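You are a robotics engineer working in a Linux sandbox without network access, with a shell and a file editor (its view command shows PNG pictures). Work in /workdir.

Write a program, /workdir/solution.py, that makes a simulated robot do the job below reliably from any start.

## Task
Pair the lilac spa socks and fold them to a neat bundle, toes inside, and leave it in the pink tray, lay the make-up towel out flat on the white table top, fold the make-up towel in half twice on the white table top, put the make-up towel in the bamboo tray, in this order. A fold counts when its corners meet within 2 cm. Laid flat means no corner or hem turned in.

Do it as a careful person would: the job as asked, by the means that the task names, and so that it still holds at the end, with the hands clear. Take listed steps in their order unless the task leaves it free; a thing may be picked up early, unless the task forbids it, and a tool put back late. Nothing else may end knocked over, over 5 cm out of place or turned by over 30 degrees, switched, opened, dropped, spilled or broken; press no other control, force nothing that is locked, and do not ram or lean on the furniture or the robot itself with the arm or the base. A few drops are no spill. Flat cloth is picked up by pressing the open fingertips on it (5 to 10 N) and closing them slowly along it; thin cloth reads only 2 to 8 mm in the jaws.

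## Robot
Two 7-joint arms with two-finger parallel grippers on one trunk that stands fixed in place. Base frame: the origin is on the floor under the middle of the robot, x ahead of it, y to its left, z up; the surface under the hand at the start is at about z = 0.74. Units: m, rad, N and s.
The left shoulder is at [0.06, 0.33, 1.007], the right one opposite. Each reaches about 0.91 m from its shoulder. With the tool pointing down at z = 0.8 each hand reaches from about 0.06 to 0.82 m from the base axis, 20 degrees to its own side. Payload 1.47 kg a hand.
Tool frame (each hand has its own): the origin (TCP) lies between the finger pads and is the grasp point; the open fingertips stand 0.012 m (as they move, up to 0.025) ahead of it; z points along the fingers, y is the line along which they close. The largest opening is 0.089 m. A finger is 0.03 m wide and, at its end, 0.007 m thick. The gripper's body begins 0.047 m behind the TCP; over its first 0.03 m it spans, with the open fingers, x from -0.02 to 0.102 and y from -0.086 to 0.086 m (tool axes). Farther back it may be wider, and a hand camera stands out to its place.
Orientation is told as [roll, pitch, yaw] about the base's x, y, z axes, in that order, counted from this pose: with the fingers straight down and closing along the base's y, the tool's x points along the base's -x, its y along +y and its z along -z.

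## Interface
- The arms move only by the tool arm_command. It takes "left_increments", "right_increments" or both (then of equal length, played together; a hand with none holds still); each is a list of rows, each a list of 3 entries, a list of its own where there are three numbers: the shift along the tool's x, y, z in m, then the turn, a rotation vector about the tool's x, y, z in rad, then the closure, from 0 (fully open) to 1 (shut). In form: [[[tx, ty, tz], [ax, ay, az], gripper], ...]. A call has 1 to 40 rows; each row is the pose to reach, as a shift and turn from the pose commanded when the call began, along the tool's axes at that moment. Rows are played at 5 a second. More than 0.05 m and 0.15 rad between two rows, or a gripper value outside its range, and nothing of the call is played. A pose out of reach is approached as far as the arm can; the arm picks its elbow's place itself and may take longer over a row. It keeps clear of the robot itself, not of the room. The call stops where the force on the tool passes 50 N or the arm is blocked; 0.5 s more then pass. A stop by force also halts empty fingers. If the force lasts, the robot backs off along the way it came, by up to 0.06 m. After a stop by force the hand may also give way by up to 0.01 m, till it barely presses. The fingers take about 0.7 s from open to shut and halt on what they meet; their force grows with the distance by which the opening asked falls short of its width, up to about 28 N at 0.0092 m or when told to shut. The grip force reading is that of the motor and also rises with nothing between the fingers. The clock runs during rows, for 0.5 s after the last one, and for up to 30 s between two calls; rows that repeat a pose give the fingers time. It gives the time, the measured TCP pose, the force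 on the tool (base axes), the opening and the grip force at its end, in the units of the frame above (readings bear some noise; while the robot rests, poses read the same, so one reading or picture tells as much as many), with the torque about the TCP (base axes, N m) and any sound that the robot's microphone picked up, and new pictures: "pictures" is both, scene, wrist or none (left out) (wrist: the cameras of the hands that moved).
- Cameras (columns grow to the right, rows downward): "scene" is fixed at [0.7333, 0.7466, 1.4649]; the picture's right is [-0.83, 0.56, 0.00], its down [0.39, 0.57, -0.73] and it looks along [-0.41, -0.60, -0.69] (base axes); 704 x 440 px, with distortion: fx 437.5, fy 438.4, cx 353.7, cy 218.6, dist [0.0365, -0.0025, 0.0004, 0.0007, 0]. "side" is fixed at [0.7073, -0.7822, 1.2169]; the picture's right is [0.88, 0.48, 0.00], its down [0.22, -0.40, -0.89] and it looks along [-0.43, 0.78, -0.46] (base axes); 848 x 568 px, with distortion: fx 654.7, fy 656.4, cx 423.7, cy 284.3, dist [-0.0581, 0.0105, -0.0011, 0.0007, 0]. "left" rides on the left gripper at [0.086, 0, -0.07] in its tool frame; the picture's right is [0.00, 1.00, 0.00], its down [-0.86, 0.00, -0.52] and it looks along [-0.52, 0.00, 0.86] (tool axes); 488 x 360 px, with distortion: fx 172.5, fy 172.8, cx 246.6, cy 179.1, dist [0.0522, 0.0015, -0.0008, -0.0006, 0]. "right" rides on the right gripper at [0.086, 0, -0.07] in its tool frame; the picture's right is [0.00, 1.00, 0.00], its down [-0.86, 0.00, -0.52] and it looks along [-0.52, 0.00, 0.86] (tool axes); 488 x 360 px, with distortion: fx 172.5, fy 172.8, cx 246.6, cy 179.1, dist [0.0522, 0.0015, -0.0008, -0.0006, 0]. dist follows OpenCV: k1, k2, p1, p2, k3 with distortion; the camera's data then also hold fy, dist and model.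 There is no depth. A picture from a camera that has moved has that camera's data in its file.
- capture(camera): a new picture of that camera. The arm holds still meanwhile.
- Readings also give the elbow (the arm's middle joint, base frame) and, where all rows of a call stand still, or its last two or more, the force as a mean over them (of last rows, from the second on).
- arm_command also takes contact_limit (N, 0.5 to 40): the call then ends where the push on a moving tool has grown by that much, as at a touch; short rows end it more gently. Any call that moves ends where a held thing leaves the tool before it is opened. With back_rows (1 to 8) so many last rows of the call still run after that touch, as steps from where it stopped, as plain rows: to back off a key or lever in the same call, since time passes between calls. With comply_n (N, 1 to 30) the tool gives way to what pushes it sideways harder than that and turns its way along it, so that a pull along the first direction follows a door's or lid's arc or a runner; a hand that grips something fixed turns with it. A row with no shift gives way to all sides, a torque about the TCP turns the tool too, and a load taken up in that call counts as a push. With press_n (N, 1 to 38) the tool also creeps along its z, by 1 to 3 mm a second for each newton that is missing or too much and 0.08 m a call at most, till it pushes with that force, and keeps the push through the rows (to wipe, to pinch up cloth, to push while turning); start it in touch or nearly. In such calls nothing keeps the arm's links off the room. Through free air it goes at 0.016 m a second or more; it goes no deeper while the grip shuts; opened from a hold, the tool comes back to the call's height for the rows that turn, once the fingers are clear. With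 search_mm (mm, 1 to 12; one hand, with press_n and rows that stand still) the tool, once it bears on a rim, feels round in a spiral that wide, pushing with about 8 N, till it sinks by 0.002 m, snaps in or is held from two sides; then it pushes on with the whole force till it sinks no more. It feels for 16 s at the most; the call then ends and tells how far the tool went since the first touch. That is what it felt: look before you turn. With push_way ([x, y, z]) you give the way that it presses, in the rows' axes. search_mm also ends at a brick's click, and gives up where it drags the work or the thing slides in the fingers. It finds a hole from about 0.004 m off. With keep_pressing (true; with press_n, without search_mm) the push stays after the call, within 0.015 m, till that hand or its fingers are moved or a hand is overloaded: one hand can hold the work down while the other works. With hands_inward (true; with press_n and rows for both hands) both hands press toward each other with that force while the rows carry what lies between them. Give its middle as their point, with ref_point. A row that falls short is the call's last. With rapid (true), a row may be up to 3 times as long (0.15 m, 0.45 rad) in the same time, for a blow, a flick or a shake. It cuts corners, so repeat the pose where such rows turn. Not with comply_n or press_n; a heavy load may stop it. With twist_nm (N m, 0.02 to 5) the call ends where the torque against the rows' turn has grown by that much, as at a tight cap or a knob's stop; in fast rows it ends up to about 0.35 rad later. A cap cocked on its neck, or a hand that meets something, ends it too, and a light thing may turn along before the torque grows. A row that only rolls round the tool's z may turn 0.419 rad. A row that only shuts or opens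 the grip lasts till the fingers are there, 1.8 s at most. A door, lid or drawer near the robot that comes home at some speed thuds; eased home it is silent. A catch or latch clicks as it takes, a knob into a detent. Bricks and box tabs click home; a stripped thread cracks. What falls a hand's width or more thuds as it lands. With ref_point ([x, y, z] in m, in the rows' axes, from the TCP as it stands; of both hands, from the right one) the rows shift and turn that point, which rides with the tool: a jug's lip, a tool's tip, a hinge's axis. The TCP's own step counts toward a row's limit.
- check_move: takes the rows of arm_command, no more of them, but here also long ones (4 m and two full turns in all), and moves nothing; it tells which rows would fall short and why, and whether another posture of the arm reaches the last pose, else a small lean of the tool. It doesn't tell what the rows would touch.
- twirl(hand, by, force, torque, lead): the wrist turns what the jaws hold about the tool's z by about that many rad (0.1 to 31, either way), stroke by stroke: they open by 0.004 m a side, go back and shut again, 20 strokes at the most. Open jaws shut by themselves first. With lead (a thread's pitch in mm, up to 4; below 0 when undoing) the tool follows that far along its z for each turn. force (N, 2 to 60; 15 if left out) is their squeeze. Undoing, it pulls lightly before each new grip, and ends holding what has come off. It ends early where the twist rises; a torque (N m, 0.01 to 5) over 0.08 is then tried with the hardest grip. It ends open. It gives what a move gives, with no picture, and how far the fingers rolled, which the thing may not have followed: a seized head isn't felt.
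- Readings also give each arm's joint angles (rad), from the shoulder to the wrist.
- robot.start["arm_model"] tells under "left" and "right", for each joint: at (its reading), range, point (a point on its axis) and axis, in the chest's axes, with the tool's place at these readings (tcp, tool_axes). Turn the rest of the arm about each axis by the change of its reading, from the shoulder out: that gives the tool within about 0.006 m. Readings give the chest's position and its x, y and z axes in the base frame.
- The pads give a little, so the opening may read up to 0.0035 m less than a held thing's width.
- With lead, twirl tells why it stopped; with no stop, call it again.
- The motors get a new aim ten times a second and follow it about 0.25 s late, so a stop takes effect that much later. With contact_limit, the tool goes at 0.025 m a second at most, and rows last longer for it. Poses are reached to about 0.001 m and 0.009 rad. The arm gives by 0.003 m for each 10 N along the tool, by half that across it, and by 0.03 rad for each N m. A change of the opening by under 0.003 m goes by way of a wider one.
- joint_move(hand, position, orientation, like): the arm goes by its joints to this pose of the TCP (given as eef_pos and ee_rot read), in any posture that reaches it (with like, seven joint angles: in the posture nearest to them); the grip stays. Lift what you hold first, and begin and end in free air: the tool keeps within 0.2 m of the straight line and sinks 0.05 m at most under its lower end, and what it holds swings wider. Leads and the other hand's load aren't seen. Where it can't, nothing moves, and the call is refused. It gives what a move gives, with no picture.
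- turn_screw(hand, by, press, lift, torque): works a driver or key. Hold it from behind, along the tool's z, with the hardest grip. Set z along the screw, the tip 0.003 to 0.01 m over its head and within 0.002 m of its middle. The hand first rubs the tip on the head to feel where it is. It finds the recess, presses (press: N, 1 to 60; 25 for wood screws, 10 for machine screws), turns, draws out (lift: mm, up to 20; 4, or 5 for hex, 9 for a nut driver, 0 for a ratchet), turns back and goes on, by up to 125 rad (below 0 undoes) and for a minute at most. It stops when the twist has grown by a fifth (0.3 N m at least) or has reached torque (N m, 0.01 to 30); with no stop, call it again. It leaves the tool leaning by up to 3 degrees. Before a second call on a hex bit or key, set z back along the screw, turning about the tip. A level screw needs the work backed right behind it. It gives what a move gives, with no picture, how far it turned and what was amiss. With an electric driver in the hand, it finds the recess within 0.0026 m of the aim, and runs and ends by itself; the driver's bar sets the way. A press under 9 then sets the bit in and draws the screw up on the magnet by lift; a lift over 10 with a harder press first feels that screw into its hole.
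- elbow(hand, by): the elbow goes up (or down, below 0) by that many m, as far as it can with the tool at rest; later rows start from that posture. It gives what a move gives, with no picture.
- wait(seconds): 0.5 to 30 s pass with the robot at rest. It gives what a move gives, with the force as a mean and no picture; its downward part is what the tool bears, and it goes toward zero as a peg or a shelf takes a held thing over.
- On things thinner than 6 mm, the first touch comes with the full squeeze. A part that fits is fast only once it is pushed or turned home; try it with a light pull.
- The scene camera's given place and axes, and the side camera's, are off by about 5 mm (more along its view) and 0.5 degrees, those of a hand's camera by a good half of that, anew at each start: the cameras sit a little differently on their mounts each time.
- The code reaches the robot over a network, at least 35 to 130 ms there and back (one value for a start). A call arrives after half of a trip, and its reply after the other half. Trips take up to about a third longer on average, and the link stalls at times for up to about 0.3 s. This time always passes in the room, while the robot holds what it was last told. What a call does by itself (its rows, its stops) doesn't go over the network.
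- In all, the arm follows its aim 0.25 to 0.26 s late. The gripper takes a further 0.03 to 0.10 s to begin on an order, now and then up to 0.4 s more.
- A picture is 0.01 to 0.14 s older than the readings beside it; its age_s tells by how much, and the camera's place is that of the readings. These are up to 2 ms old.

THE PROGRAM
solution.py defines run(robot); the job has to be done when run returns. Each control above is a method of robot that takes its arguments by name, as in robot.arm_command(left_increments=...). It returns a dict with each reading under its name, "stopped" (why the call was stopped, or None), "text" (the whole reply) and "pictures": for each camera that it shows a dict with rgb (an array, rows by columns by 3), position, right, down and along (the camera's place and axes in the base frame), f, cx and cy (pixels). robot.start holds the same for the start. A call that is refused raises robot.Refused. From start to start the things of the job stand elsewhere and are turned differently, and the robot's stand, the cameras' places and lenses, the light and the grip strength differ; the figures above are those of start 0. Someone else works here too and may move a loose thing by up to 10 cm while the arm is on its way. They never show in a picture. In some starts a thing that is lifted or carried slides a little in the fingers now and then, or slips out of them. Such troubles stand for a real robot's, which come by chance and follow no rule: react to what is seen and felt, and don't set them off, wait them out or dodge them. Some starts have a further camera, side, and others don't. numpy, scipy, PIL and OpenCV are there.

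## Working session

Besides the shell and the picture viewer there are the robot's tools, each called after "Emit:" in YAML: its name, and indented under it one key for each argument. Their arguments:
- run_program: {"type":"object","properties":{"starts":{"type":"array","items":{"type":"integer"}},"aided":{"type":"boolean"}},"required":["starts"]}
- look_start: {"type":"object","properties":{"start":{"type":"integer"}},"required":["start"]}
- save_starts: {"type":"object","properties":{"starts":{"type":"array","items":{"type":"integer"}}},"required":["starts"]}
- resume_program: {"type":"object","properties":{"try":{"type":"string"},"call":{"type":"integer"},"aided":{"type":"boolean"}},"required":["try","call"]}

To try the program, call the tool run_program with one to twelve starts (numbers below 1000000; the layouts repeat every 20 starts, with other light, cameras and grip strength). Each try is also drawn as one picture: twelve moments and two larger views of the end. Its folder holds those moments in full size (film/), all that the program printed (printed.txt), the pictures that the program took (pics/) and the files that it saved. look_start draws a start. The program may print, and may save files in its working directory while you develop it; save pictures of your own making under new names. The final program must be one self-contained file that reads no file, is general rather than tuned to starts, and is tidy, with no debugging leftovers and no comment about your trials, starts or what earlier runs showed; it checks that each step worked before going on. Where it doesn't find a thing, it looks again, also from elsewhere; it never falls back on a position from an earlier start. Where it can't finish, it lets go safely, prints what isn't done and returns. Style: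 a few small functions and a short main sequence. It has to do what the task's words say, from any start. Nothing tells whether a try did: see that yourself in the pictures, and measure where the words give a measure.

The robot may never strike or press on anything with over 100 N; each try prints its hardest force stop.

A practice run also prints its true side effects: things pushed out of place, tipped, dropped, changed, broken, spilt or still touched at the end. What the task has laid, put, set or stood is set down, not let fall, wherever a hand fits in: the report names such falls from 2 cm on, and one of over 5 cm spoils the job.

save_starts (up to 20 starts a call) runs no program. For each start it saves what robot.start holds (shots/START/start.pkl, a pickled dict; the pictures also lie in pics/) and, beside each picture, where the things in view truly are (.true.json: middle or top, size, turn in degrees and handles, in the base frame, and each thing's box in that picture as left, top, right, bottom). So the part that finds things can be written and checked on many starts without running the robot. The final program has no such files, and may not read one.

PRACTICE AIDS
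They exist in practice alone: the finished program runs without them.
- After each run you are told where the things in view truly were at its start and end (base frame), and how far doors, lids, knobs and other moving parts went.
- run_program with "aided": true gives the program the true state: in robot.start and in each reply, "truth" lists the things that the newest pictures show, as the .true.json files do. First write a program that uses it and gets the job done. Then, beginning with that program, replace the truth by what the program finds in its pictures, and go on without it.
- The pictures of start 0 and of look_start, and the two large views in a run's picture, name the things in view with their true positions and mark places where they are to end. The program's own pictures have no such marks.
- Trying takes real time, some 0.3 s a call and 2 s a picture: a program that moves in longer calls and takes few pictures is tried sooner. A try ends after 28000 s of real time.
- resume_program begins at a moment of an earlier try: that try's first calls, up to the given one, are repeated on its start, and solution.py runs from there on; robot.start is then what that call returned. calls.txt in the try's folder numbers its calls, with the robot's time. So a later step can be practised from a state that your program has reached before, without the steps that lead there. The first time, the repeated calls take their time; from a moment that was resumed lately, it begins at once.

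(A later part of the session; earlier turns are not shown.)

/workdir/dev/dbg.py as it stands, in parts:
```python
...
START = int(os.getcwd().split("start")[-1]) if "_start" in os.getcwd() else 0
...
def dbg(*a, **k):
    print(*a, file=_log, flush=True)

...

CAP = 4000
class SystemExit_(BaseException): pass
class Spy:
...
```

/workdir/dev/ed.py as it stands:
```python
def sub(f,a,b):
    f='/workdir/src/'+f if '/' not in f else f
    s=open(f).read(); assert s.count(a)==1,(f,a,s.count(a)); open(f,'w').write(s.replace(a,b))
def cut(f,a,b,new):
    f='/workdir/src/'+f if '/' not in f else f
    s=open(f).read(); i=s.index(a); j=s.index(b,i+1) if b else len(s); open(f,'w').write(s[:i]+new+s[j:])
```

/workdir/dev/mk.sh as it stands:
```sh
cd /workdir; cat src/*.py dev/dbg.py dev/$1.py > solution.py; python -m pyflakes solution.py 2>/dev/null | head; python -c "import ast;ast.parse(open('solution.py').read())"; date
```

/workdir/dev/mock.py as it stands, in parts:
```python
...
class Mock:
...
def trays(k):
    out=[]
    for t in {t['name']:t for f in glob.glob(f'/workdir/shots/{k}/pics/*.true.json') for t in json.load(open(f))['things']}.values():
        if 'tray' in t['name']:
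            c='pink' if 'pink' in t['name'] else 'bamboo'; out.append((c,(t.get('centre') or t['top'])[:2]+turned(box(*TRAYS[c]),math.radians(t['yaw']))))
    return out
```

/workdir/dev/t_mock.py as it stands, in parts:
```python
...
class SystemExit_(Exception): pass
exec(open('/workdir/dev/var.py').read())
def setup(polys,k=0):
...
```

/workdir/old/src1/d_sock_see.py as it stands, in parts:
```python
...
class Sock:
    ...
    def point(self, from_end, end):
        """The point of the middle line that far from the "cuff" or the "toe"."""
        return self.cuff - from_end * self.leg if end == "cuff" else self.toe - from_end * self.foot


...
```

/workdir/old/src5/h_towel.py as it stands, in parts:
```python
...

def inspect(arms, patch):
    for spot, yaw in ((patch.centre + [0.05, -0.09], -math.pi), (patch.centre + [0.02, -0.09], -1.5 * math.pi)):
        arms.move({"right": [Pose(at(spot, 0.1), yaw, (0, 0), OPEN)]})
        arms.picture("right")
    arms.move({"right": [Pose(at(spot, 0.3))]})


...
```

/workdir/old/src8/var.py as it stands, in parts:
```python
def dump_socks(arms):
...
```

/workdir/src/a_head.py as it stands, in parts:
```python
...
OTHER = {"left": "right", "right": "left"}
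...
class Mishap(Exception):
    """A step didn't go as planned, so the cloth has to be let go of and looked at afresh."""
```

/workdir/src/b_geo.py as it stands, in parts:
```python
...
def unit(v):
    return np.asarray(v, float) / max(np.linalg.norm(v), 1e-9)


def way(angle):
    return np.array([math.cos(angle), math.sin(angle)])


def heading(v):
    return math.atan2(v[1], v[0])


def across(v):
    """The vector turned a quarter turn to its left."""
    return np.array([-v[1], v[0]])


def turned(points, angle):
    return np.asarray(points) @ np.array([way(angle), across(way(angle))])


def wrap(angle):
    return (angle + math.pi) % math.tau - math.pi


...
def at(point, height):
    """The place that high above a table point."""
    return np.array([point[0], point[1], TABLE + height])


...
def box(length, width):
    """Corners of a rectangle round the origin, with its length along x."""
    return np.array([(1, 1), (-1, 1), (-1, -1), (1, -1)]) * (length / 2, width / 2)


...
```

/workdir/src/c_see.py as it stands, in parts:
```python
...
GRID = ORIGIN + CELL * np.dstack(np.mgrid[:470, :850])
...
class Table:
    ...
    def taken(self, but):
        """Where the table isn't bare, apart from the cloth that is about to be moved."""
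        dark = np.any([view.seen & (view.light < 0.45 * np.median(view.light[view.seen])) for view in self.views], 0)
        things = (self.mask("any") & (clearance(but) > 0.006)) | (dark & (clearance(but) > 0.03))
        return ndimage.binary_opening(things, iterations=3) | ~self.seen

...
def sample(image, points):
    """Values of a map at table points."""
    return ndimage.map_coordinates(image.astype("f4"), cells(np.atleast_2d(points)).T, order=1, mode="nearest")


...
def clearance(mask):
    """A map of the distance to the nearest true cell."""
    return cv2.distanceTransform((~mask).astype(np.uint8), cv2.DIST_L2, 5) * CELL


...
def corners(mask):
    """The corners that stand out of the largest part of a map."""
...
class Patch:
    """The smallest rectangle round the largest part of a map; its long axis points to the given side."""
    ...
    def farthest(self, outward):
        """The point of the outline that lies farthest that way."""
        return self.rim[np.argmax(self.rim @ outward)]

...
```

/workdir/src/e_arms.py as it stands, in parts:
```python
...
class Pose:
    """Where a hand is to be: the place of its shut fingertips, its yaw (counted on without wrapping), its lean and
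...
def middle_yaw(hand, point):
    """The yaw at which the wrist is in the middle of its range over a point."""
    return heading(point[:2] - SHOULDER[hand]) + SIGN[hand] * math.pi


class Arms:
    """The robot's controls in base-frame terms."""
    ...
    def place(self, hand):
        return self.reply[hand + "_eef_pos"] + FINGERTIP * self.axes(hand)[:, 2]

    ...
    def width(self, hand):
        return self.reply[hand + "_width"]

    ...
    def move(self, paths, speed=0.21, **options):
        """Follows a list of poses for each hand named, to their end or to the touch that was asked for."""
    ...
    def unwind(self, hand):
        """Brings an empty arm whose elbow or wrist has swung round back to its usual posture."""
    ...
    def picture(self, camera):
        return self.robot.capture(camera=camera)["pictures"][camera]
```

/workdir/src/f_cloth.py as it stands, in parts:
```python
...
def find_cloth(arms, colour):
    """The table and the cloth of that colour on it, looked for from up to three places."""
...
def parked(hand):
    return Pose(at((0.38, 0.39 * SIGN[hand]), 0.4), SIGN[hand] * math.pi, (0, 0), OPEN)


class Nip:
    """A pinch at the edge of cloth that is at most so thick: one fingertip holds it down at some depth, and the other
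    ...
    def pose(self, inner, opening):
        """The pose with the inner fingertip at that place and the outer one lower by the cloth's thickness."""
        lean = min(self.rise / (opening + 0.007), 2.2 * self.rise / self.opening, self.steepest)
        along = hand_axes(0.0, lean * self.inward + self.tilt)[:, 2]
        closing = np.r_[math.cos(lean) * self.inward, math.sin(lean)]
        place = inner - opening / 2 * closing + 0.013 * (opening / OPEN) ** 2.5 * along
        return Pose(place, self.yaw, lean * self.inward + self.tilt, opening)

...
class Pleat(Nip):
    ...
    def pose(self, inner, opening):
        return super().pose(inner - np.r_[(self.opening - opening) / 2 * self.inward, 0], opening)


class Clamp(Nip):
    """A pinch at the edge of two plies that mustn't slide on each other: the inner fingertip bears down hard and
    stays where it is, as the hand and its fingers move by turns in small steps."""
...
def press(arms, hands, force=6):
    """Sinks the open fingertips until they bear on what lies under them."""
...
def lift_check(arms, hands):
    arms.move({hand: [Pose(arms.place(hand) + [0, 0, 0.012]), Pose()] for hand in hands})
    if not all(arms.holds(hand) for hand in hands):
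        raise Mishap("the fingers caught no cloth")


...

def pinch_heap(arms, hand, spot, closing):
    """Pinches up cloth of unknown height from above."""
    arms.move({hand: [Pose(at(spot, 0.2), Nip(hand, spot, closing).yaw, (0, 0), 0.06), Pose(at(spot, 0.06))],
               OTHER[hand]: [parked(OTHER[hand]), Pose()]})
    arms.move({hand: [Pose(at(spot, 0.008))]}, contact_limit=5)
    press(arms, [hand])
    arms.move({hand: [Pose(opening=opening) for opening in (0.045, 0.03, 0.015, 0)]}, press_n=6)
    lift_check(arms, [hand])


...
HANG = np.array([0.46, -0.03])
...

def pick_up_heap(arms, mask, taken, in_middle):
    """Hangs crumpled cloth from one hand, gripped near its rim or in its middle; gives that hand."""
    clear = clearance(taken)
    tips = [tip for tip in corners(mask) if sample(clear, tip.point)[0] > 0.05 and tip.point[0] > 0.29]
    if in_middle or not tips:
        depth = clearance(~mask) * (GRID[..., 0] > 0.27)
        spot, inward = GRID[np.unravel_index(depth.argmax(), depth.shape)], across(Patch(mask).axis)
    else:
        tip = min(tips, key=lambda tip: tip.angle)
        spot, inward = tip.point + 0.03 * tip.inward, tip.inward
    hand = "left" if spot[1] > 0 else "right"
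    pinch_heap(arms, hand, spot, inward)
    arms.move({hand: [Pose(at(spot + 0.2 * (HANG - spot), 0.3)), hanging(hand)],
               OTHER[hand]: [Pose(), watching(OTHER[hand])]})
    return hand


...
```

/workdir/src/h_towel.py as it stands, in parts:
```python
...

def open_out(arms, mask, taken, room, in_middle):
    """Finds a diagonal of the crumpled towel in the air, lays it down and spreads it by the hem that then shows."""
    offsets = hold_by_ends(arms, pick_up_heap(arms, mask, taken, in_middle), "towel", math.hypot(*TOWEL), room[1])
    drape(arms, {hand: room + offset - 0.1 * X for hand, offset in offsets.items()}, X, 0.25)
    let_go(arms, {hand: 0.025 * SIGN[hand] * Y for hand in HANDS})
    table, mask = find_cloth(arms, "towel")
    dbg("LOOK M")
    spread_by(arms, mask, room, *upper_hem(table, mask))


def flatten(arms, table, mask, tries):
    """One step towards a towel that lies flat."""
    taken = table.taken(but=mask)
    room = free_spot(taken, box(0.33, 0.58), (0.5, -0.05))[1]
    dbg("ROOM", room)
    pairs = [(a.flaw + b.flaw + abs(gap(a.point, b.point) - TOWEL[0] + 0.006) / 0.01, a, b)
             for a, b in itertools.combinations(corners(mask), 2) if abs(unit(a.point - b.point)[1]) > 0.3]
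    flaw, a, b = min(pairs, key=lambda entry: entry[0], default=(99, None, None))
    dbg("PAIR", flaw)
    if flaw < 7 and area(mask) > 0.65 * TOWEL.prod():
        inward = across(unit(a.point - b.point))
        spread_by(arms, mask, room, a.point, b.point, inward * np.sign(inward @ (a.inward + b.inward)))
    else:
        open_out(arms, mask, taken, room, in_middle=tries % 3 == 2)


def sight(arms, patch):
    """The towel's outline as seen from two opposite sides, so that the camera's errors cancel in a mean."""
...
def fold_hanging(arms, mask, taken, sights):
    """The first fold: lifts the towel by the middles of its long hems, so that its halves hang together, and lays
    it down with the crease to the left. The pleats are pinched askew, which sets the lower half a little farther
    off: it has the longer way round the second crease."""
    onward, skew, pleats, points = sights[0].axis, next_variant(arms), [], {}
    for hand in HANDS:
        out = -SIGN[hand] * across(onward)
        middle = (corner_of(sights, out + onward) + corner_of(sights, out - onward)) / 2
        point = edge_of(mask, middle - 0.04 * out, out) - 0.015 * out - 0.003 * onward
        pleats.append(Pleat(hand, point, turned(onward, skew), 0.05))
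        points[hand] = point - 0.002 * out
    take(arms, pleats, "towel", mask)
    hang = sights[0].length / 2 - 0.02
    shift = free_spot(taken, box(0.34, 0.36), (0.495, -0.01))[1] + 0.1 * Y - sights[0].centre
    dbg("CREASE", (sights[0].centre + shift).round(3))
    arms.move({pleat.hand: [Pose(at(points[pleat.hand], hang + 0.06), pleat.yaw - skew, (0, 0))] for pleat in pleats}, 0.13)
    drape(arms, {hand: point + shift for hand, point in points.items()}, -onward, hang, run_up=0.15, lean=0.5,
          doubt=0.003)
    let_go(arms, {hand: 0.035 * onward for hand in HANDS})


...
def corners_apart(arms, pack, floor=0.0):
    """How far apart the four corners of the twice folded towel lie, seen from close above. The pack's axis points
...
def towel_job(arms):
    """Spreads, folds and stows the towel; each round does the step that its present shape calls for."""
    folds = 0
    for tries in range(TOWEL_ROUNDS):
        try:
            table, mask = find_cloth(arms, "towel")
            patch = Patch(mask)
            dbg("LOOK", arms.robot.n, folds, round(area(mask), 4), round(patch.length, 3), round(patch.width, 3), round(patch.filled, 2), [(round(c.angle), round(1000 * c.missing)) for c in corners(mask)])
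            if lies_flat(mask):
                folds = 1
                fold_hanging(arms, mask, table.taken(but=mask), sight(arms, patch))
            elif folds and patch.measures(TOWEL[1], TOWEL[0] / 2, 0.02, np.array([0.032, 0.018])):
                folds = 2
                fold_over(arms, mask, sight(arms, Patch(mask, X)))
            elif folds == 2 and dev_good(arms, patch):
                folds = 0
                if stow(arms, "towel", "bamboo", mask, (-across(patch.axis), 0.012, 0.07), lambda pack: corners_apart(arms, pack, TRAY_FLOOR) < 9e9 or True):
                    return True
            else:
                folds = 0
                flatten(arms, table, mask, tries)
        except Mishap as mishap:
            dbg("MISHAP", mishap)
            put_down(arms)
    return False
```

```bash
cd /workdir && cat > dev/w2.py <<'E'
import sys,re,glob,numpy as np
kind=sys.argv[1]
for run in sys.argv[2:]:
  for f in sorted(glob.glob(f'/workdir/runs/{run}_start*/log.txt')):
    L=open(f).read().split('\n')
    for i,l in enumerate(L):
        if re.match(rf'THICK \S+ {kind} ',l) and not L[i+1].startswith('THICK'):
            a=[x for x in L[i:i+16] if ' arm ' in x][:5]
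            wg=lambda x:'/'.join(f'{round(1e4*float(w))}:{round(float(g))}' for w,g in re.findall(r' w=([0-9.]+) g=([0-9.]+)',x))
            t=lambda x:float(re.search(r'\[([0-9.]+)\|',x)[1])
            t0=t([x for x in L[i-6:i] if ' arm ' in x][-1])
            rest=[x for x in L[i:i+90] if re.match(r'STEPS',x)][:1]
            print(run,f.split('start')[1][:3],f'{t(a[0])-t0:.1f}s','  '.join(f'{wg(x):13s}' for x in a),[x[7:22] for x in rest])
E
python dev/w2.py 0.0 020; echo; python dev/w2.py 0.007 020; echo; python dev/w2.py 0.003 020 | head -14; echo;  python dev/w2.py 0.012 020
```

```text
020 180 3.4s 44:25/48:18    44:24/48:18    44:24/48:18    44:24/43:17    44:25/50:18   ['[0.012, 0.011],']
020 180 8.3s 75:3/84:3      44:27/52:24    44:27/49:24    44:27/49:24    44:26/49:25   ['[0.018, 0.0], [']
020 181 8.2s 55:6/66:4      55:4/64:3      55:4/64:3      51:4/41:28     51:3/45:28    ['[0.009, 0.007],']
020 182 8.2s 72:4/67:5      68:3/64:3      68:3/64:3      46:28/64:3     46:28/64:3    ['[0.023, 0.007],']
020 182 8.5s 65:7/75:4      61:5/73:3      61:5/73:3      61:5/50:28     61:5/51:28    ['[0.022, 0.012],']
020 183 7.4s 69:4/76:5      64:3/71:4      64:3/69:3      39:27/43:27    41:28/43:28   ['[0.021, 0.001],']
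020 186 8.3s 89:4/58:16     52:19/56:15    52:18/56:14    52:19/56:15    52:19/51:14   ['[0.009, 0.004],']
020 189 7.4s 57:9/63:6      51:28/59:5     45:28/59:6     45:27/59:6     50:28/59:6    ['[0.014, 0.0], [']
020 189 7.4s 64:10/69:4     50:6/65:3      47:5/65:2      47:4/39:28     47:5/43:28    ['[0.011, 0.004],']
020 190 8.0s 67:4/75:4      63:3/44:27     63:3/44:28     42:28/44:28    42:28/44:27   []
020 192 8.0s 68:7/77:4      65:6/74:4      65:6/68:3      65:5/68:3      65:6/68:3     ['[0.023, 0.012],']
020 192 8.2s 56:18/74:5     50:17/69:4     50:17/69:3     50:17/69:4     50:16/69:4    ['[0.015, 0.0], [']
020 194 8.3s 48:18/85:3     48:17/43:24    48:17/43:24    48:17/43:24    43:17/43:25   ['[0.02, 0.007], ']
020 194 8.2s 43:28/79:4     43:28/46:27    43:28/46:27    43:27/46:27    43:28/41:26   ['[0.013, 0.007],']
020 195 8.2s 76:5/77:4      74:4/70:3      74:3/70:3      74:4/70:3      74:4/51:28    ['[0.031, 0.011],']
020 197 8.2s 74:5/75:4      70:5/68:3      70:4/68:3      70:4/68:3      70:5/68:3     ['[0.022, 0.006],']
020 199 8.2s 3:13/39:28     3:13/39:28     259:0          888:0          298:0         []
020 199 7.4s 64:5/74:5      64:4/67:4      64:5/67:4      64:4/67:4      68:5/67:4     ['[0.022, 0.0], [']

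020 180 6.0s 89:28/64:16    56:20/59:13    56:20/49:27    56:20/49:28    243:0/252:0   ['[0.012, 0.011],']
020 180 6.9s 62:20/47:28    57:18/47:28    57:17/47:28    57:17/47:28    247:0/253:0   ['[0.018, 0.0], [']
020 181 5.4s 70:24/62:20    62:22/56:19    61:21/53:19    61:22/54:19    249:0/251:0   ['[0.009, 0.007],']
020 182 6.0s 56:20/73:16    56:19/44:28    56:19/37:28    56:19/37:28    247:0/256:0   ['[0.023, 0.007],']
020 182 9.1s 59:14/49:28    48:27/49:28    48:28/39:28    48:29/39:28    253:0/247:0   ['[0.022, 0.012],']
020 183 5.5s 72:19/69:18    64:16/53:28    62:16/49:28    63:16/49:27    249:0/249:0   ['[0.021, 0.001],']
020 186 10.3s 78:11/71:10    67:8/65:8      59:8/61:8      65:8/64:8      242:0/252:0   ['[0.009, 0.004],']
020 189 2.8s 244:0/233:1    64:21/49:28    40:28/44:28    30:28/44:28    30:28/47:28   ['[0.014, 0.0], [']
020 189 9.8s 77:18/73:14    65:16/68:12    65:16/68:11    65:16/63:12    253:0/248:0   ['[0.011, 0.004],']
020 190 10.2s 62:15/32:28    62:15/28:27    50:28/28:29    50:28/28:28    248:0/250:0   []
020 192 5.4s 77:16/66:17    52:27/46:27    48:27/37:27    51:27/37:28    253:0/248:0   ['[0.023, 0.012],']
020 192 6.7s 72:27/80:16    48:27/38:27    42:27/35:27    42:26/42:27    251:0/252:0   ['[0.015, 0.0], [']
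020 194 10.0s 77:24/77:19    51:18/42:27    42:28/32:28    46:28/29:28    249:0/248:0   ['[0.02, 0.007], ']
020 194 10.3s 86:13/71:16    65:7/47:28     65:7/47:28     69:8/47:28     250:0/244:0   ['[0.013, 0.007],']
020 195 10.0s 60:17/61:13    52:28/59:12    47:27/45:28    47:28/45:28    245:0/245:0   ['[0.031, 0.011],']
020 197 9.4s 62:12/52:24    61:11/48:25    49:25/48:25    54:24/48:25    250:0/254:0   ['[0.022, 0.006],']
020 199 5.0s 81:16/77:16    59:11/61:12    39:28/38:28    33:28/38:28    250:0/253:0   ['[0.022, 0.0], [']

020 180 2.4s 48:28/43:27    48:28/43:26    48:27/43:26    48:27/43:27    45:28/43:26   []
020 180 2.4s 51:27/73:6     51:26/73:5     51:27/73:4     51:26/70:4     51:26/70:5    []
020 180 2.4s 45:27/59:4     45:27/59:4     45:28/59:4     45:27/59:4     45:26/59:3    []
020 181 2.9s 32:28/107:25   28:27/104:24   28:28/104:24   28:28/104:24   28:28/104:24  []
020 182 2.5s 69:4/68:6      63:3/68:5      63:2/64:5      63:3/64:5      39:28/64:4    []
020 182 2.9s 62:7/34:28     59:5/34:28     50:3/30:28     50:3/30:28     50:3/30:28    []
020 183 2.4s 48:28/78:6     48:28/68:4     48:28/64:3     48:29/64:3     48:28/64:4    []
020 183 2.8s 0:21/32:28     0:21/30:29     259:0          888:0          288:0         []
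020 186 2.4s 53:14/48:13    53:14/48:13    53:13/43:13    53:14/43:13    53:13/43:12   []
020 186 2.4s 69:2/68:3      69:2/68:3      69:2/68:3      69:2/68:3      45:21/68:2    []
020 186 2.4s 50:19/74:2     43:19/47:20    43:19/47:20    43:19/47:21    43:19/37:19   []
020 189 2.3s 63:6/65:5      61:5/65:5      54:5/62:5      60:4/62:5      56:4/62:4     []
020 189 2.4s 67:3/59:6      67:4/59:6      67:4/59:6      67:4/59:6      67:4/59:5     []
020 189 2.3s 60:7/64:8      60:7/64:9      60:6/61:8      60:6/61:7      60:6/39:28    []

020 180 2.5s 118:28         112:28         112:27         112:28         403:0         ['[0.015, 0.0], [']
020 182 2.5s 169:27         157:24         149:23         147:21         394:0         ['[0.018, 0.011],']
020 186 2.4s 205:19         189:17         183:16         183:17         394:1         ['[0.016, 0.0], [']
020 189 2.5s 122:28         122:25         115:24         120:24         399:0         ['[0.006, 0.001],']
020 192 2.9s 164:25         157:23         149:23         149:23         397:0         ['[0.019, 0.0], [']
020 194 2.9s 147:25         140:24         137:22        []
020 197 2.9s 170:25         164:23         145:18         145:19         395:0         ['[0.021, 0.005],']
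020 199 2.5s 160:27         148:26         145:24         145:24         396:1         ['[0.031, 0.0], [']
```

```bash
cd /workdir && mkdir -p old/src10 && cp src/* old/src10/ && cp dev/var.py old/src10/ && python - <<'E'
exec(open('dev/ed.py').read())
sub('f_cloth.py','''        return super().pose(inner - np.r_[(self.opening - opening) / 2 * self.inward, 0], opening)
''','''        return super().pose(inner - np.r_[(self.opening - opening) / 2 * self.inward, 0], opening)

    def closing(self, inner):
        return [self.pose(inner, opening) for opening in [*np.linspace(self.opening, 0.016, 6), 0, 0]]
''')
cut('f_cloth.py','def pinch_heap','\n\n# ---','''def pinch_heap(arms, hand, spot, closing, openings=(0.06,)):
    """Pinches up cloth of unknown height from above, with the first of the openings that catches some."""
    arms.move({hand: [Pose(at(spot, 0.2), Nip(hand, spot, closing).yaw, (0, 0), openings[0]), Pose(at(spot, 0.06))],
               OTHER[hand]: [parked(OTHER[hand]), Pose()]})
    for opening in openings:
        arms.move({hand: [Pose(opening=opening), Pose(at(spot, 0.008))]}, contact_limit=5)
        press(arms, [hand])
        arms.move({hand: [Pose(opening=step) for step in [*np.linspace(opening, 0.015, 4)[1:], 0]]}, press_n=6)
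        dbg("PINCH", opening, arms.width(hand))
        with contextlib.suppress(Mishap):
            return lift_check(arms, [hand])
    raise Mishap("the fingers caught no cloth")
''')
cut('f_cloth.py','def pick_up_heap','    arms.move({hand: [Pose(at(spot + 0.2 * (HANG','''def pick_up_heap(arms, mask, taken, layered):
    """Hangs crumpled cloth from one hand and gives that hand. Of cloth that lies in layers only the top one is
    pinched, so that they fall apart."""
    clear = clearance(taken)
    tips = [tip for tip in corners(mask) if sample(clear, tip.point)[0] > 0.05 and tip.point[0] > 0.29]
    if layered or not tips:
        depth = clearance(~mask) * (GRID[..., 0] > 0.27)
        inner = GRID[depth >= min(0.9 * depth.max(), 0.05)]
        spot, inward, openings = inner[inner.sum(1).argmin()], Patch(mask).axis, dev_openings()
    else:
        tip = min(tips, key=lambda tip: tip.angle)
        spot, inward, openings = tip.point + 0.03 * tip.inward, tip.inward, (0.06,)
    hand = "left" if spot[1] > 0 else "right"
    pinch_heap(arms, hand, spot, inward, openings)
''')
sub('h_towel.py','def open_out(arms, mask, taken, room, in_middle):','def open_out(arms, mask, taken, room, layered):')
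sub('h_towel.py','pick_up_heap(arms, mask, taken, in_middle)','pick_up_heap(arms, mask, taken, layered)')
sub('h_towel.py','def flatten(arms, table, mask, tries):','def flatten(arms, table, mask, layered):')
sub('h_towel.py','open_out(arms, mask, taken, room, in_middle=tries % 3 == 2)','open_out(arms, mask, taken, room, layered)')
sub('h_towel.py','''                folds = 0
                flatten(arms, table, mask, tries)''','''                layered, folds = folds > 0 or tries % 2 == 1, 0
                flatten(arms, table, mask, layered)''')
sub('h_towel.py','- 0.015 * out - 0.003 * onward','- 0.016 * out - 0.003 * onward')
s=open('old/var019.py').read()
dump=s[:s.index('def inspect')]
open('dev/var.py','w').write(dump+'''
SKEWS = [0.27, 0.35]
ORDER = [200, 201, 203, 204, 205, 207, 208, 210, 211, 213, 216, 218]

def next_variant(arms):
    arms.k += 1
    dbg("FOLD", SKEWS[arms.k % 2])
    return SKEWS[arms.k % 2]

def dev_openings():
    return [(0.026, 0.036, 0.05), (0.034, 0.05)][ORDER.index(START) // 2 % 2]

def dev_good(arms, patch):
    apart = corners_apart(arms, patch)
    inward = -across(patch.axis); diag = unit(inward + across(inward)); point = patch.farthest(-diag)
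    middle = middle_yaw("left", point); yaw = middle + np.clip(wrap(heading(diag) - middle), -2.6, 2.6)
    arms.move({"left": [Pose(at(point - 0.02 * way(yaw), 0.08), yaw, 0.25 * way(yaw)), Pose()], "right": [parked("right"), Pose()]})
    arms.picture("left")
    dbg("DIAG", [point.round(4).tolist(), inward.round(3).tolist()])
    arms.move({"left": [Pose(at(point, 0.18), None, (0, 0))]}, 0.24)
    arms.unwind("left")
    return False

def run(robot):
    try:
        arms = Arms(Spy(robot))
        arms.k = ORDER.index(START)
        dump_socks(arms)
        dbg("VARIANT")
        print(towel_job(arms))
    except SystemExit_:
        print("capped")
    except Exception:
        dbg(traceback.format_exc()); raise
''')
sub('dev/dbg.py','CAP = 4000','CAP = 2200')
E
cat > dev/t2.py <<'E'
exec(open('/workdir/dev/mock.py').read())
CAP=4000; START=200
class SystemExit_(Exception): pass
exec(open('/workdir/dev/var.py').read())
def setup(polys,k=0):
    m=Mock(k,len(sys.argv)>1); m.polys=trays(k)+polys; A=Arms(m); A.k=A.j=1; return (m,A)+find_cloth(A,polys[0][0])
tw=np.array([0.5,-0.14])+turned(box(0.45,0.29),1.55)
m,A,T,mask=setup([('towel',tw)]); p=Patch(mask)
fold_hanging(A,mask,T.taken(but=mask),sight(A,p)); print(m.t, A.place('left'), A.place('right'),A.yaw)
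m,A,T,mask=setup([('towel',np.array([0.42,-0.03])+turned(box(0.225,0.15),1.55))])
print(dev_good(A,Patch(mask)))
print(pick_up_heap(A,mask,T.taken(but=mask),True),m.t)
m,A,T,mask=setup([('towel',np.array([0.42,-0.03])+turned(box(0.225,0.15),1.55))]); m.w=0
try: print(pick_up_heap(A,mask,T.taken(but=mask),True),m.t)
except Mishap as e: print(e, A.place('right'))
m,A,T,mask=setup([('towel',np.array([0.42,-0.03])+turned(box(0.225,0.15),1.55))])
print(pick_up_heap(A,mask,T.taken(but=mask),False),m.t)
E
python dev/t2.py | cut -c1-160; sh dev/mk.sh var
```

```text
    SIGHT [[0.4535, 0.2938, 0.9935], [0.454, 0.2952, 0.9892]]
    FOLD 0.27
    UNMOVED left 0.0016
    UNMOVED right 0.0015
    THICK 0.0019 0.0 [0.1  0.02]
    THICK 0.0031 0.0 [-0. -0.]
    CREASE [0.496 0.086]
40.0 [0.62663404 0.11582237 0.87      ] [0.36474978 0.12066003 0.87      ] {'left': np.float64(3.1194026627550357), 'right': np.float64(-3.1637826444245514)}
    STEPS [[0.0, 0.0], [0.4198, -0.0308], [0.3427, -0.1379], [0.999, -0.032], 0.0]
    DIAG [[0.3427, -0.1379], [0.999, -0.032]]
False
    PINCH 0.026 0.008
right 31.399999999999995
    PINCH 0.026 0.0
    PINCH 0.036 0.0
    PINCH 0.05 0.0
the fingers caught no cloth [ 0.39  -0.094  0.752]
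    PINCH 0.06 0.008
right 21.6
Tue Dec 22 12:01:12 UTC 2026
```

Emit:
run_program:
  starts: [200,201,203,204,205,207,208,210,211,213,216,218]
  aided: true

```text
start 200: the program ran to its end; ended at 473 s after 257 calls; force stops 0; side effects: spa towel is still touched; picture: runs/021_start200/film.png
truly, at the start (base frame, m): pink tray top [0.316, 0.382, 0.746], turned -83.0 degrees; lilac spa sock middle [0.583, -0.013, 0.743]; lilac spa sock middle [0.325, 0.016, 0.743]; make-up towel middle [0.328, -0.29, 0.761]; white table top top [0.584, -0.1, 0.74], turned -90.0 degrees; bamboo tray top [0.569, 0.375, 0.746], turned -90.0 degrees; bamboo tray middle [0.569, 0.375, 0.757], turned -90.0 degrees; pink tray middle [0.316, 0.382, 0.757], turned -83.0 degrees
truly, at the end (base frame, m): pink tray top [0.316, 0.382, 0.746], turned -83.0 degrees; lilac spa sock middle [0.439, -0.593, 0.794]; lilac spa sock middle [0.359, 0.451, 0.776]; make-up towel middle [0.423, -0.084, 0.752]; white table top top [0.584, -0.1, 0.74], turned -90.0 degrees; bamboo tray top [0.569, 0.375, 0.746], turned -90.0 degrees; pink tray middle [0.316, 0.382, 0.757], turned -83.0 degrees; bamboo tray middle [0.569, 0.375, 0.757], turned -90.0 degrees; folded grey t-shirt middle [0.405, -0.579, 0.749], turned -91.0 degrees; folded blue t-shirt middle [0.388, -0.584, 0.769], turned -89.0 degrees
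capped

start 201: the program ran to its end; ended at 523 s after 292 calls; force stops 0; side effects: spa towel is still touched; picture: runs/021_start201/film.png
truly, at the start (base frame, m): pink tray top [0.357, 0.403, 0.746], turned -109.0 degrees; lilac spa sock middle [0.535, 0.038, 0.743]; lilac spa sock middle [0.373, 0.011, 0.743]; make-up towel middle [0.355, -0.297, 0.761]; white table top top [0.584, -0.1, 0.74], turned -90.0 degrees; bamboo tray top [0.772, 0.425, 0.746], turned -84.0 degrees; pink tray middle [0.357, 0.403, 0.757], turned -109.0 degrees
truly, at the end (base frame, m): pink tray top [0.357, 0.403, 0.746], turned -109.0 degrees; lilac spa sock middle [0.397, -0.59, 0.794]; lilac spa sock middle [0.325, 0.465, 0.765]; make-up towel middle [0.447, -0.013, 0.763]; white table top top [0.584, -0.1, 0.74], turned -90.0 degrees; bamboo tray top [0.772, 0.425, 0.746], turned -84.0 degrees; pink tray middle [0.357, 0.403, 0.757], turned -109.0 degrees
capped

start 203: the program ran to its end; ended at 483 s after 246 calls; force stops 0; side effects: spa towel is still touched; picture: runs/021_start203/film.png
truly, at the start (base frame, m): pink tray top [0.361, 0.381, 0.746], turned -85.0 degrees; lilac spa sock middle [0.424, 0.012, 0.743]; lilac spa sock middle [0.634, 0.017, 0.743]; make-up towel middle [0.44, -0.282, 0.762]; white table top top [0.634, -0.1, 0.74], turned -90.0 degrees; bamboo tray top [0.619, 0.375, 0.746], turned -90.0 degrees; pink tray middle [0.361, 0.381, 0.757], turned -85.0 degrees; bamboo tray middle [0.619, 0.375, 0.757], turned -90.0 degrees
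truly, at the end (base frame, m): pink tray top [0.361, 0.381, 0.746], turned -85.0 degrees; lilac spa sock middle [0.325, 0.462, 0.776]; lilac spa sock middle [0.434, -0.595, 0.8]; make-up towel middle [0.487, -0.096, 1.108]; white table top top [0.634, -0.1, 0.74], turned -90.0 degrees; bamboo tray top [0.619, 0.375, 0.746], turned -90.0 degrees; folded blue t-shirt middle [0.438, -0.584, 0.769], turned -89.0 degrees; folded grey t-shirt middle [0.455, -0.579, 0.749], turned -91.0 degrees
capped

start 204: the program ran to its end; ended at 536 s after 289 calls; force stops 0; side effects: spa towel is still touched; picture: runs/021_start204/film.png
truly, at the start (base frame, m): pink tray top [0.379, 0.394, 0.746], turned -92.0 degrees; lilac spa sock middle [0.336, 0.062, 0.743]; lilac spa sock middle [0.614, 0.103, 0.743]; make-up towel middle [0.384, -0.246, 0.761]; white table top top [0.634, -0.05, 0.74], turned -90.0 degrees; bamboo tray top [0.619, 0.425, 0.746], turned -90.0 degrees; green t-shirt middle [0.762, -0.49, 0.785]; folded blue t-shirt middle [0.438, -0.534, 0.769], turned -89.0 degrees; folded grey t-shirt middle [0.455, -0.529, 0.749], turned -91.0 degrees; pink tray middle [0.379, 0.394, 0.757], turned -92.0 degrees; bamboo tray middle [0.619, 0.425, 0.757], turned -90.0 degrees
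truly, at the end (base frame, m): pink tray top [0.379, 0.394, 0.746], turned -92.0 degrees; lilac spa sock middle [0.306, 0.469, 0.771]; lilac spa sock middle [0.438, -0.586, 0.794]; make-up towel middle [0.479, -0.015, 1.253]; white table top top [0.634, -0.05, 0.74], turned -90.0 degrees; bamboo tray top [0.619, 0.425, 0.746], turned -90.0 degrees
capped

start 205: the program ran to its end; ended at 480 s after 259 calls; force stops 0; side effects: spa towel is still touched; picture: runs/021_start205/film.png
truly, at the start (base frame, m): pink tray top [0.332, 0.287, 0.746], turned -92.0 degrees; lilac spa sock middle [0.373, -0.049, 0.743]; lilac spa sock middle [0.584, -0.047, 0.743]; make-up towel middle [0.348, -0.364, 0.762]; white table top top [0.584, -0.15, 0.74], turned -90.0 degrees; bamboo tray top [0.574, 0.326, 0.746], turned -91.0 degrees; pink tray middle [0.332, 0.287, 0.757], turned -92.0 degrees; bamboo tray middle [0.574, 0.326, 0.757], turned -91.0 degrees; folded blue t-shirt middle [0.388, -0.634, 0.769], turned -89.0 degrees; folded grey t-shirt middle [0.405, -0.629, 0.749], turned -91.0 degrees; green t-shirt middle [0.712, -0.59, 0.785]
truly, at the end (base frame, m): pink tray top [0.332, 0.287, 0.746], turned -92.0 degrees; lilac spa sock middle [0.335, 0.476, 0.757]; lilac spa sock middle [0.403, -0.605, 0.793]; make-up towel middle [0.468, -0.013, 1.281]; white table top top [0.584, -0.15, 0.74], turned -90.0 degrees; bamboo tray top [0.574, 0.326, 0.746], turned -91.0 degrees; pink tray middle [0.332, 0.287, 0.757], turned -92.0 degrees; bamboo tray middle [0.574, 0.326, 0.757], turned -91.0 degrees
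capped

start 207: the program ran to its end; ended at 509 s after 274 calls; force stops 0; side effects: none; picture: runs/021_start207/film.png
truly, at the start (base frame, m): pink tray top [0.372, 0.402, 0.746], turned -102.0 degrees; lilac spa sock middle [0.286, 0.047, 0.743]; lilac spa sock middle [0.564, 0.059, 0.743]; make-up towel middle [0.37, -0.296, 0.762]; white table top top [0.584, -0.1, 0.74], turned -90.0 degrees; bamboo tray top [0.77, 0.42, 0.746], turned 123.0 degrees; pink tray middle [0.372, 0.402, 0.757], turned -102.0 degrees
truly, at the end (base frame, m): pink tray top [0.372, 0.402, 0.746], turned -102.0 degrees; lilac spa sock middle [0.294, 0.469, 0.765]; lilac spa sock middle [0.443, -0.594, 0.795]; make-up towel middle [0.411, -0.023, 0.752]; white table top top [0.584, -0.1, 0.74], turned -90.0 degrees; bamboo tray top [0.77, 0.42, 0.746], turned 123.0 degrees; pink tray middle [0.372, 0.402, 0.757], turned -102.0 degrees
capped

start 208: the program ran to its end; ended at 548 s after 302 calls; force stops 0; side effects: spa towel is still touched; picture: runs/021_start208/film.png
truly, at the start (base frame, m): pink tray top [0.37, 0.374, 0.746], turned -96.0 degrees; lilac spa sock middle [0.324, 0.071, 0.743]; lilac spa sock middle [0.584, 0.1, 0.743]; make-up towel middle [0.362, -0.248, 0.761]; white table top top [0.584, -0.05, 0.74], turned -90.0 degrees; bamboo tray top [0.755, 0.486, 0.746], turned -91.0 degrees; pink tray middle [0.37, 0.374, 0.757], turned -96.0 degrees
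truly, at the end (base frame, m): pink tray top [0.37, 0.374, 0.746], turned -96.0 degrees; lilac spa sock middle [0.317, 0.462, 0.778]; lilac spa sock middle [0.407, -0.597, 0.801]; make-up towel middle [0.435, -0.006, 1.179]; white table top top [0.584, -0.05, 0.74], turned -90.0 degrees; bamboo tray top [0.755, 0.486, 0.746], turned -91.0 degrees; folded blue t-shirt middle [0.388, -0.534, 0.769], turned -89.0 degrees; folded grey t-shirt middle [0.405, -0.529, 0.749], turned -91.0 degrees
capped

start 210: the program ran to its end; ended at 518 s after 272 calls; force stops 0; side effects: spa towel is still touched; picture: runs/021_start210/film.png
truly, at the start (base frame, m): pink tray top [0.35, 0.438, 0.746], turned -88.0 degrees; lilac spa sock middle [0.341, 0.145, 0.743]; lilac spa sock middle [0.585, 0.098, 0.743]; make-up towel middle [0.422, -0.197, 0.762]; white table top top [0.634, 0.0, 0.74], turned -90.0 degrees; bamboo tray top [0.619, 0.475, 0.746], turned -90.0 degrees; pink tray middle [0.35, 0.438, 0.757], turned -88.0 degrees; folded blue t-shirt middle [0.438, -0.484, 0.769], turned -89.0 degrees; folded grey t-shirt middle [0.455, -0.479, 0.749], turned -91.0 degrees
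truly, at the end (base frame, m): pink tray top [0.35, 0.438, 0.746], turned -88.0 degrees; lilac spa sock middle [0.317, 0.469, 0.767]; lilac spa sock middle [0.414, -0.595, 0.796]; make-up towel middle [0.434, -0.005, 1.265]; white table top top [0.634, 0.0, 0.74], turned -90.0 degrees; bamboo tray top [0.619, 0.475, 0.746], turned -90.0 degrees
capped

start 211: the program ran to its end; ended at 491 s after 255 calls; force stops 0; side effects: spa towel is still touched; picture: runs/021_start211/film.png
truly, at the start (base frame, m): pink tray top [0.315, 0.428, 0.746], turned -95.0 degrees; lilac spa sock middle [0.584, 0.079, 0.742]; lilac spa sock middle [0.573, 0.105, 0.744]; make-up towel middle [0.332, -0.243, 0.761]; white table top top [0.584, -0.05, 0.74], turned -90.0 degrees; bamboo tray top [0.569, 0.425, 0.746], turned -90.0 degrees; bamboo tray middle [0.569, 0.425, 0.757], turned -90.0 degrees; pink tray middle [0.315, 0.428, 0.757], turned -95.0 degrees; folded blue t-shirt middle [0.388, -0.534, 0.769], turned -89.0 degrees; folded grey t-shirt middle [0.405, -0.529, 0.749], turned -91.0 degrees
truly, at the end (base frame, m): pink tray top [0.315, 0.428, 0.746], turned -95.0 degrees; lilac spa sock middle [0.401, -0.595, 0.795]; lilac spa sock middle [0.317, 0.467, 0.764]; make-up towel middle [0.43, -0.05, 1.196]; white table top top [0.584, -0.05, 0.74], turned -90.0 degrees; bamboo tray top [0.569, 0.425, 0.746], turned -90.0 degrees
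capped

start 213: the program ran to its end; ended at 485 s after 260 calls; force stops 0; side effects: none; picture: runs/021_start213/film.png
truly, at the start (base frame, m): pink tray top [0.371, 0.422, 0.746], turned -86.0 degrees; lilac spa sock middle [0.423, 0.071, 0.743]; lilac spa sock middle [0.584, 0.036, 0.743]; make-up towel middle [0.407, -0.253, 0.761]; white table top top [0.634, -0.05, 0.74], turned -90.0 degrees; bamboo tray top [0.619, 0.425, 0.746], turned -90.0 degrees; pink tray middle [0.371, 0.422, 0.757], turned -86.0 degrees; bamboo tray middle [0.619, 0.425, 0.757], turned -90.0 degrees
truly, at the end (base frame, m): pink tray top [0.371, 0.422, 0.746], turned -86.0 degrees; lilac spa sock middle [0.318, 0.467, 0.763]; lilac spa sock middle [0.4, -0.593, 0.79]; make-up towel middle [0.504, -0.01, 0.746]; white table top top [0.634, -0.05, 0.74], turned -90.0 degrees; bamboo tray top [0.619, 0.425, 0.746], turned -90.0 degrees; folded blue t-shirt middle [0.438, -0.534, 0.769], turned -89.0 degrees; folded grey t-shirt middle [0.455, -0.529, 0.749], turned -91.0 degrees
capped

start 216: the program ran to its end; ended at 472 s after 243 calls; force stops 0; side effects: spa towel is still touched; picture: runs/021_start216/film.png
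truly, at the start (base frame, m): pink tray top [0.315, 0.375, 0.746], turned -89.0 degrees; lilac spa sock middle [0.324, 0.034, 0.743]; lilac spa sock middle [0.583, 0.028, 0.743]; make-up towel middle [0.349, -0.314, 0.761]; white table top top [0.584, -0.1, 0.74], turned -90.0 degrees; bamboo tray top [0.578, 0.377, 0.746], turned -93.0 degrees; green t-shirt middle [0.712, -0.541, 0.785]; folded blue t-shirt middle [0.388, -0.584, 0.769], turned -89.0 degrees; folded grey t-shirt middle [0.405, -0.579, 0.749], turned -91.0 degrees; pink tray middle [0.315, 0.375, 0.757], turned -89.0 degrees; bamboo tray middle [0.578, 0.377, 0.757], turned -93.0 degrees
truly, at the end (base frame, m): pink tray top [0.315, 0.375, 0.746], turned -89.0 degrees; lilac spa sock middle [0.317, 0.439, 0.763]; lilac spa sock middle [0.404, -0.594, 0.797]; make-up towel middle [0.429, 0.006, 1.21]; white table top top [0.584, -0.1, 0.74], turned -90.0 degrees; bamboo tray top [0.578, 0.377, 0.746], turned -93.0 degrees; folded blue t-shirt middle [0.388, -0.584, 0.769], turned -89.0 degrees
capped

start 218: the program ran to its end; ended at 497 s after 276 calls; force stops 0; side effects: spa towel is still touched; picture: runs/021_start218/film.png
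truly, at the start (base frame, m): pink tray top [0.301, 0.375, 0.746], turned -89.0 degrees; lilac spa sock middle [0.534, 0.033, 0.743]; lilac spa sock middle [0.374, -0.007, 0.743]; make-up towel middle [0.327, -0.312, 0.761]; white table top top [0.584, -0.1, 0.74], turned -90.0 degrees; bamboo tray top [0.577, 0.383, 0.746], turned -92.0 degrees; bamboo tray middle [0.577, 0.383, 0.757], turned -92.0 degrees; pink tray middle [0.301, 0.375, 0.757], turned -89.0 degrees
truly, at the end (base frame, m): pink tray top [0.301, 0.375, 0.746], turned -89.0 degrees; lilac spa sock middle [0.401, -0.592, 0.799]; lilac spa sock middle [0.316, 0.447, 0.767]; make-up towel middle [0.436, -0.016, 0.753]; white table top top [0.584, -0.1, 0.74], turned -90.0 degrees; bamboo tray top [0.577, 0.383, 0.746], turned -92.0 degrees; pink tray middle [0.301, 0.375, 0.757], turned -89.0 degrees
capped
```

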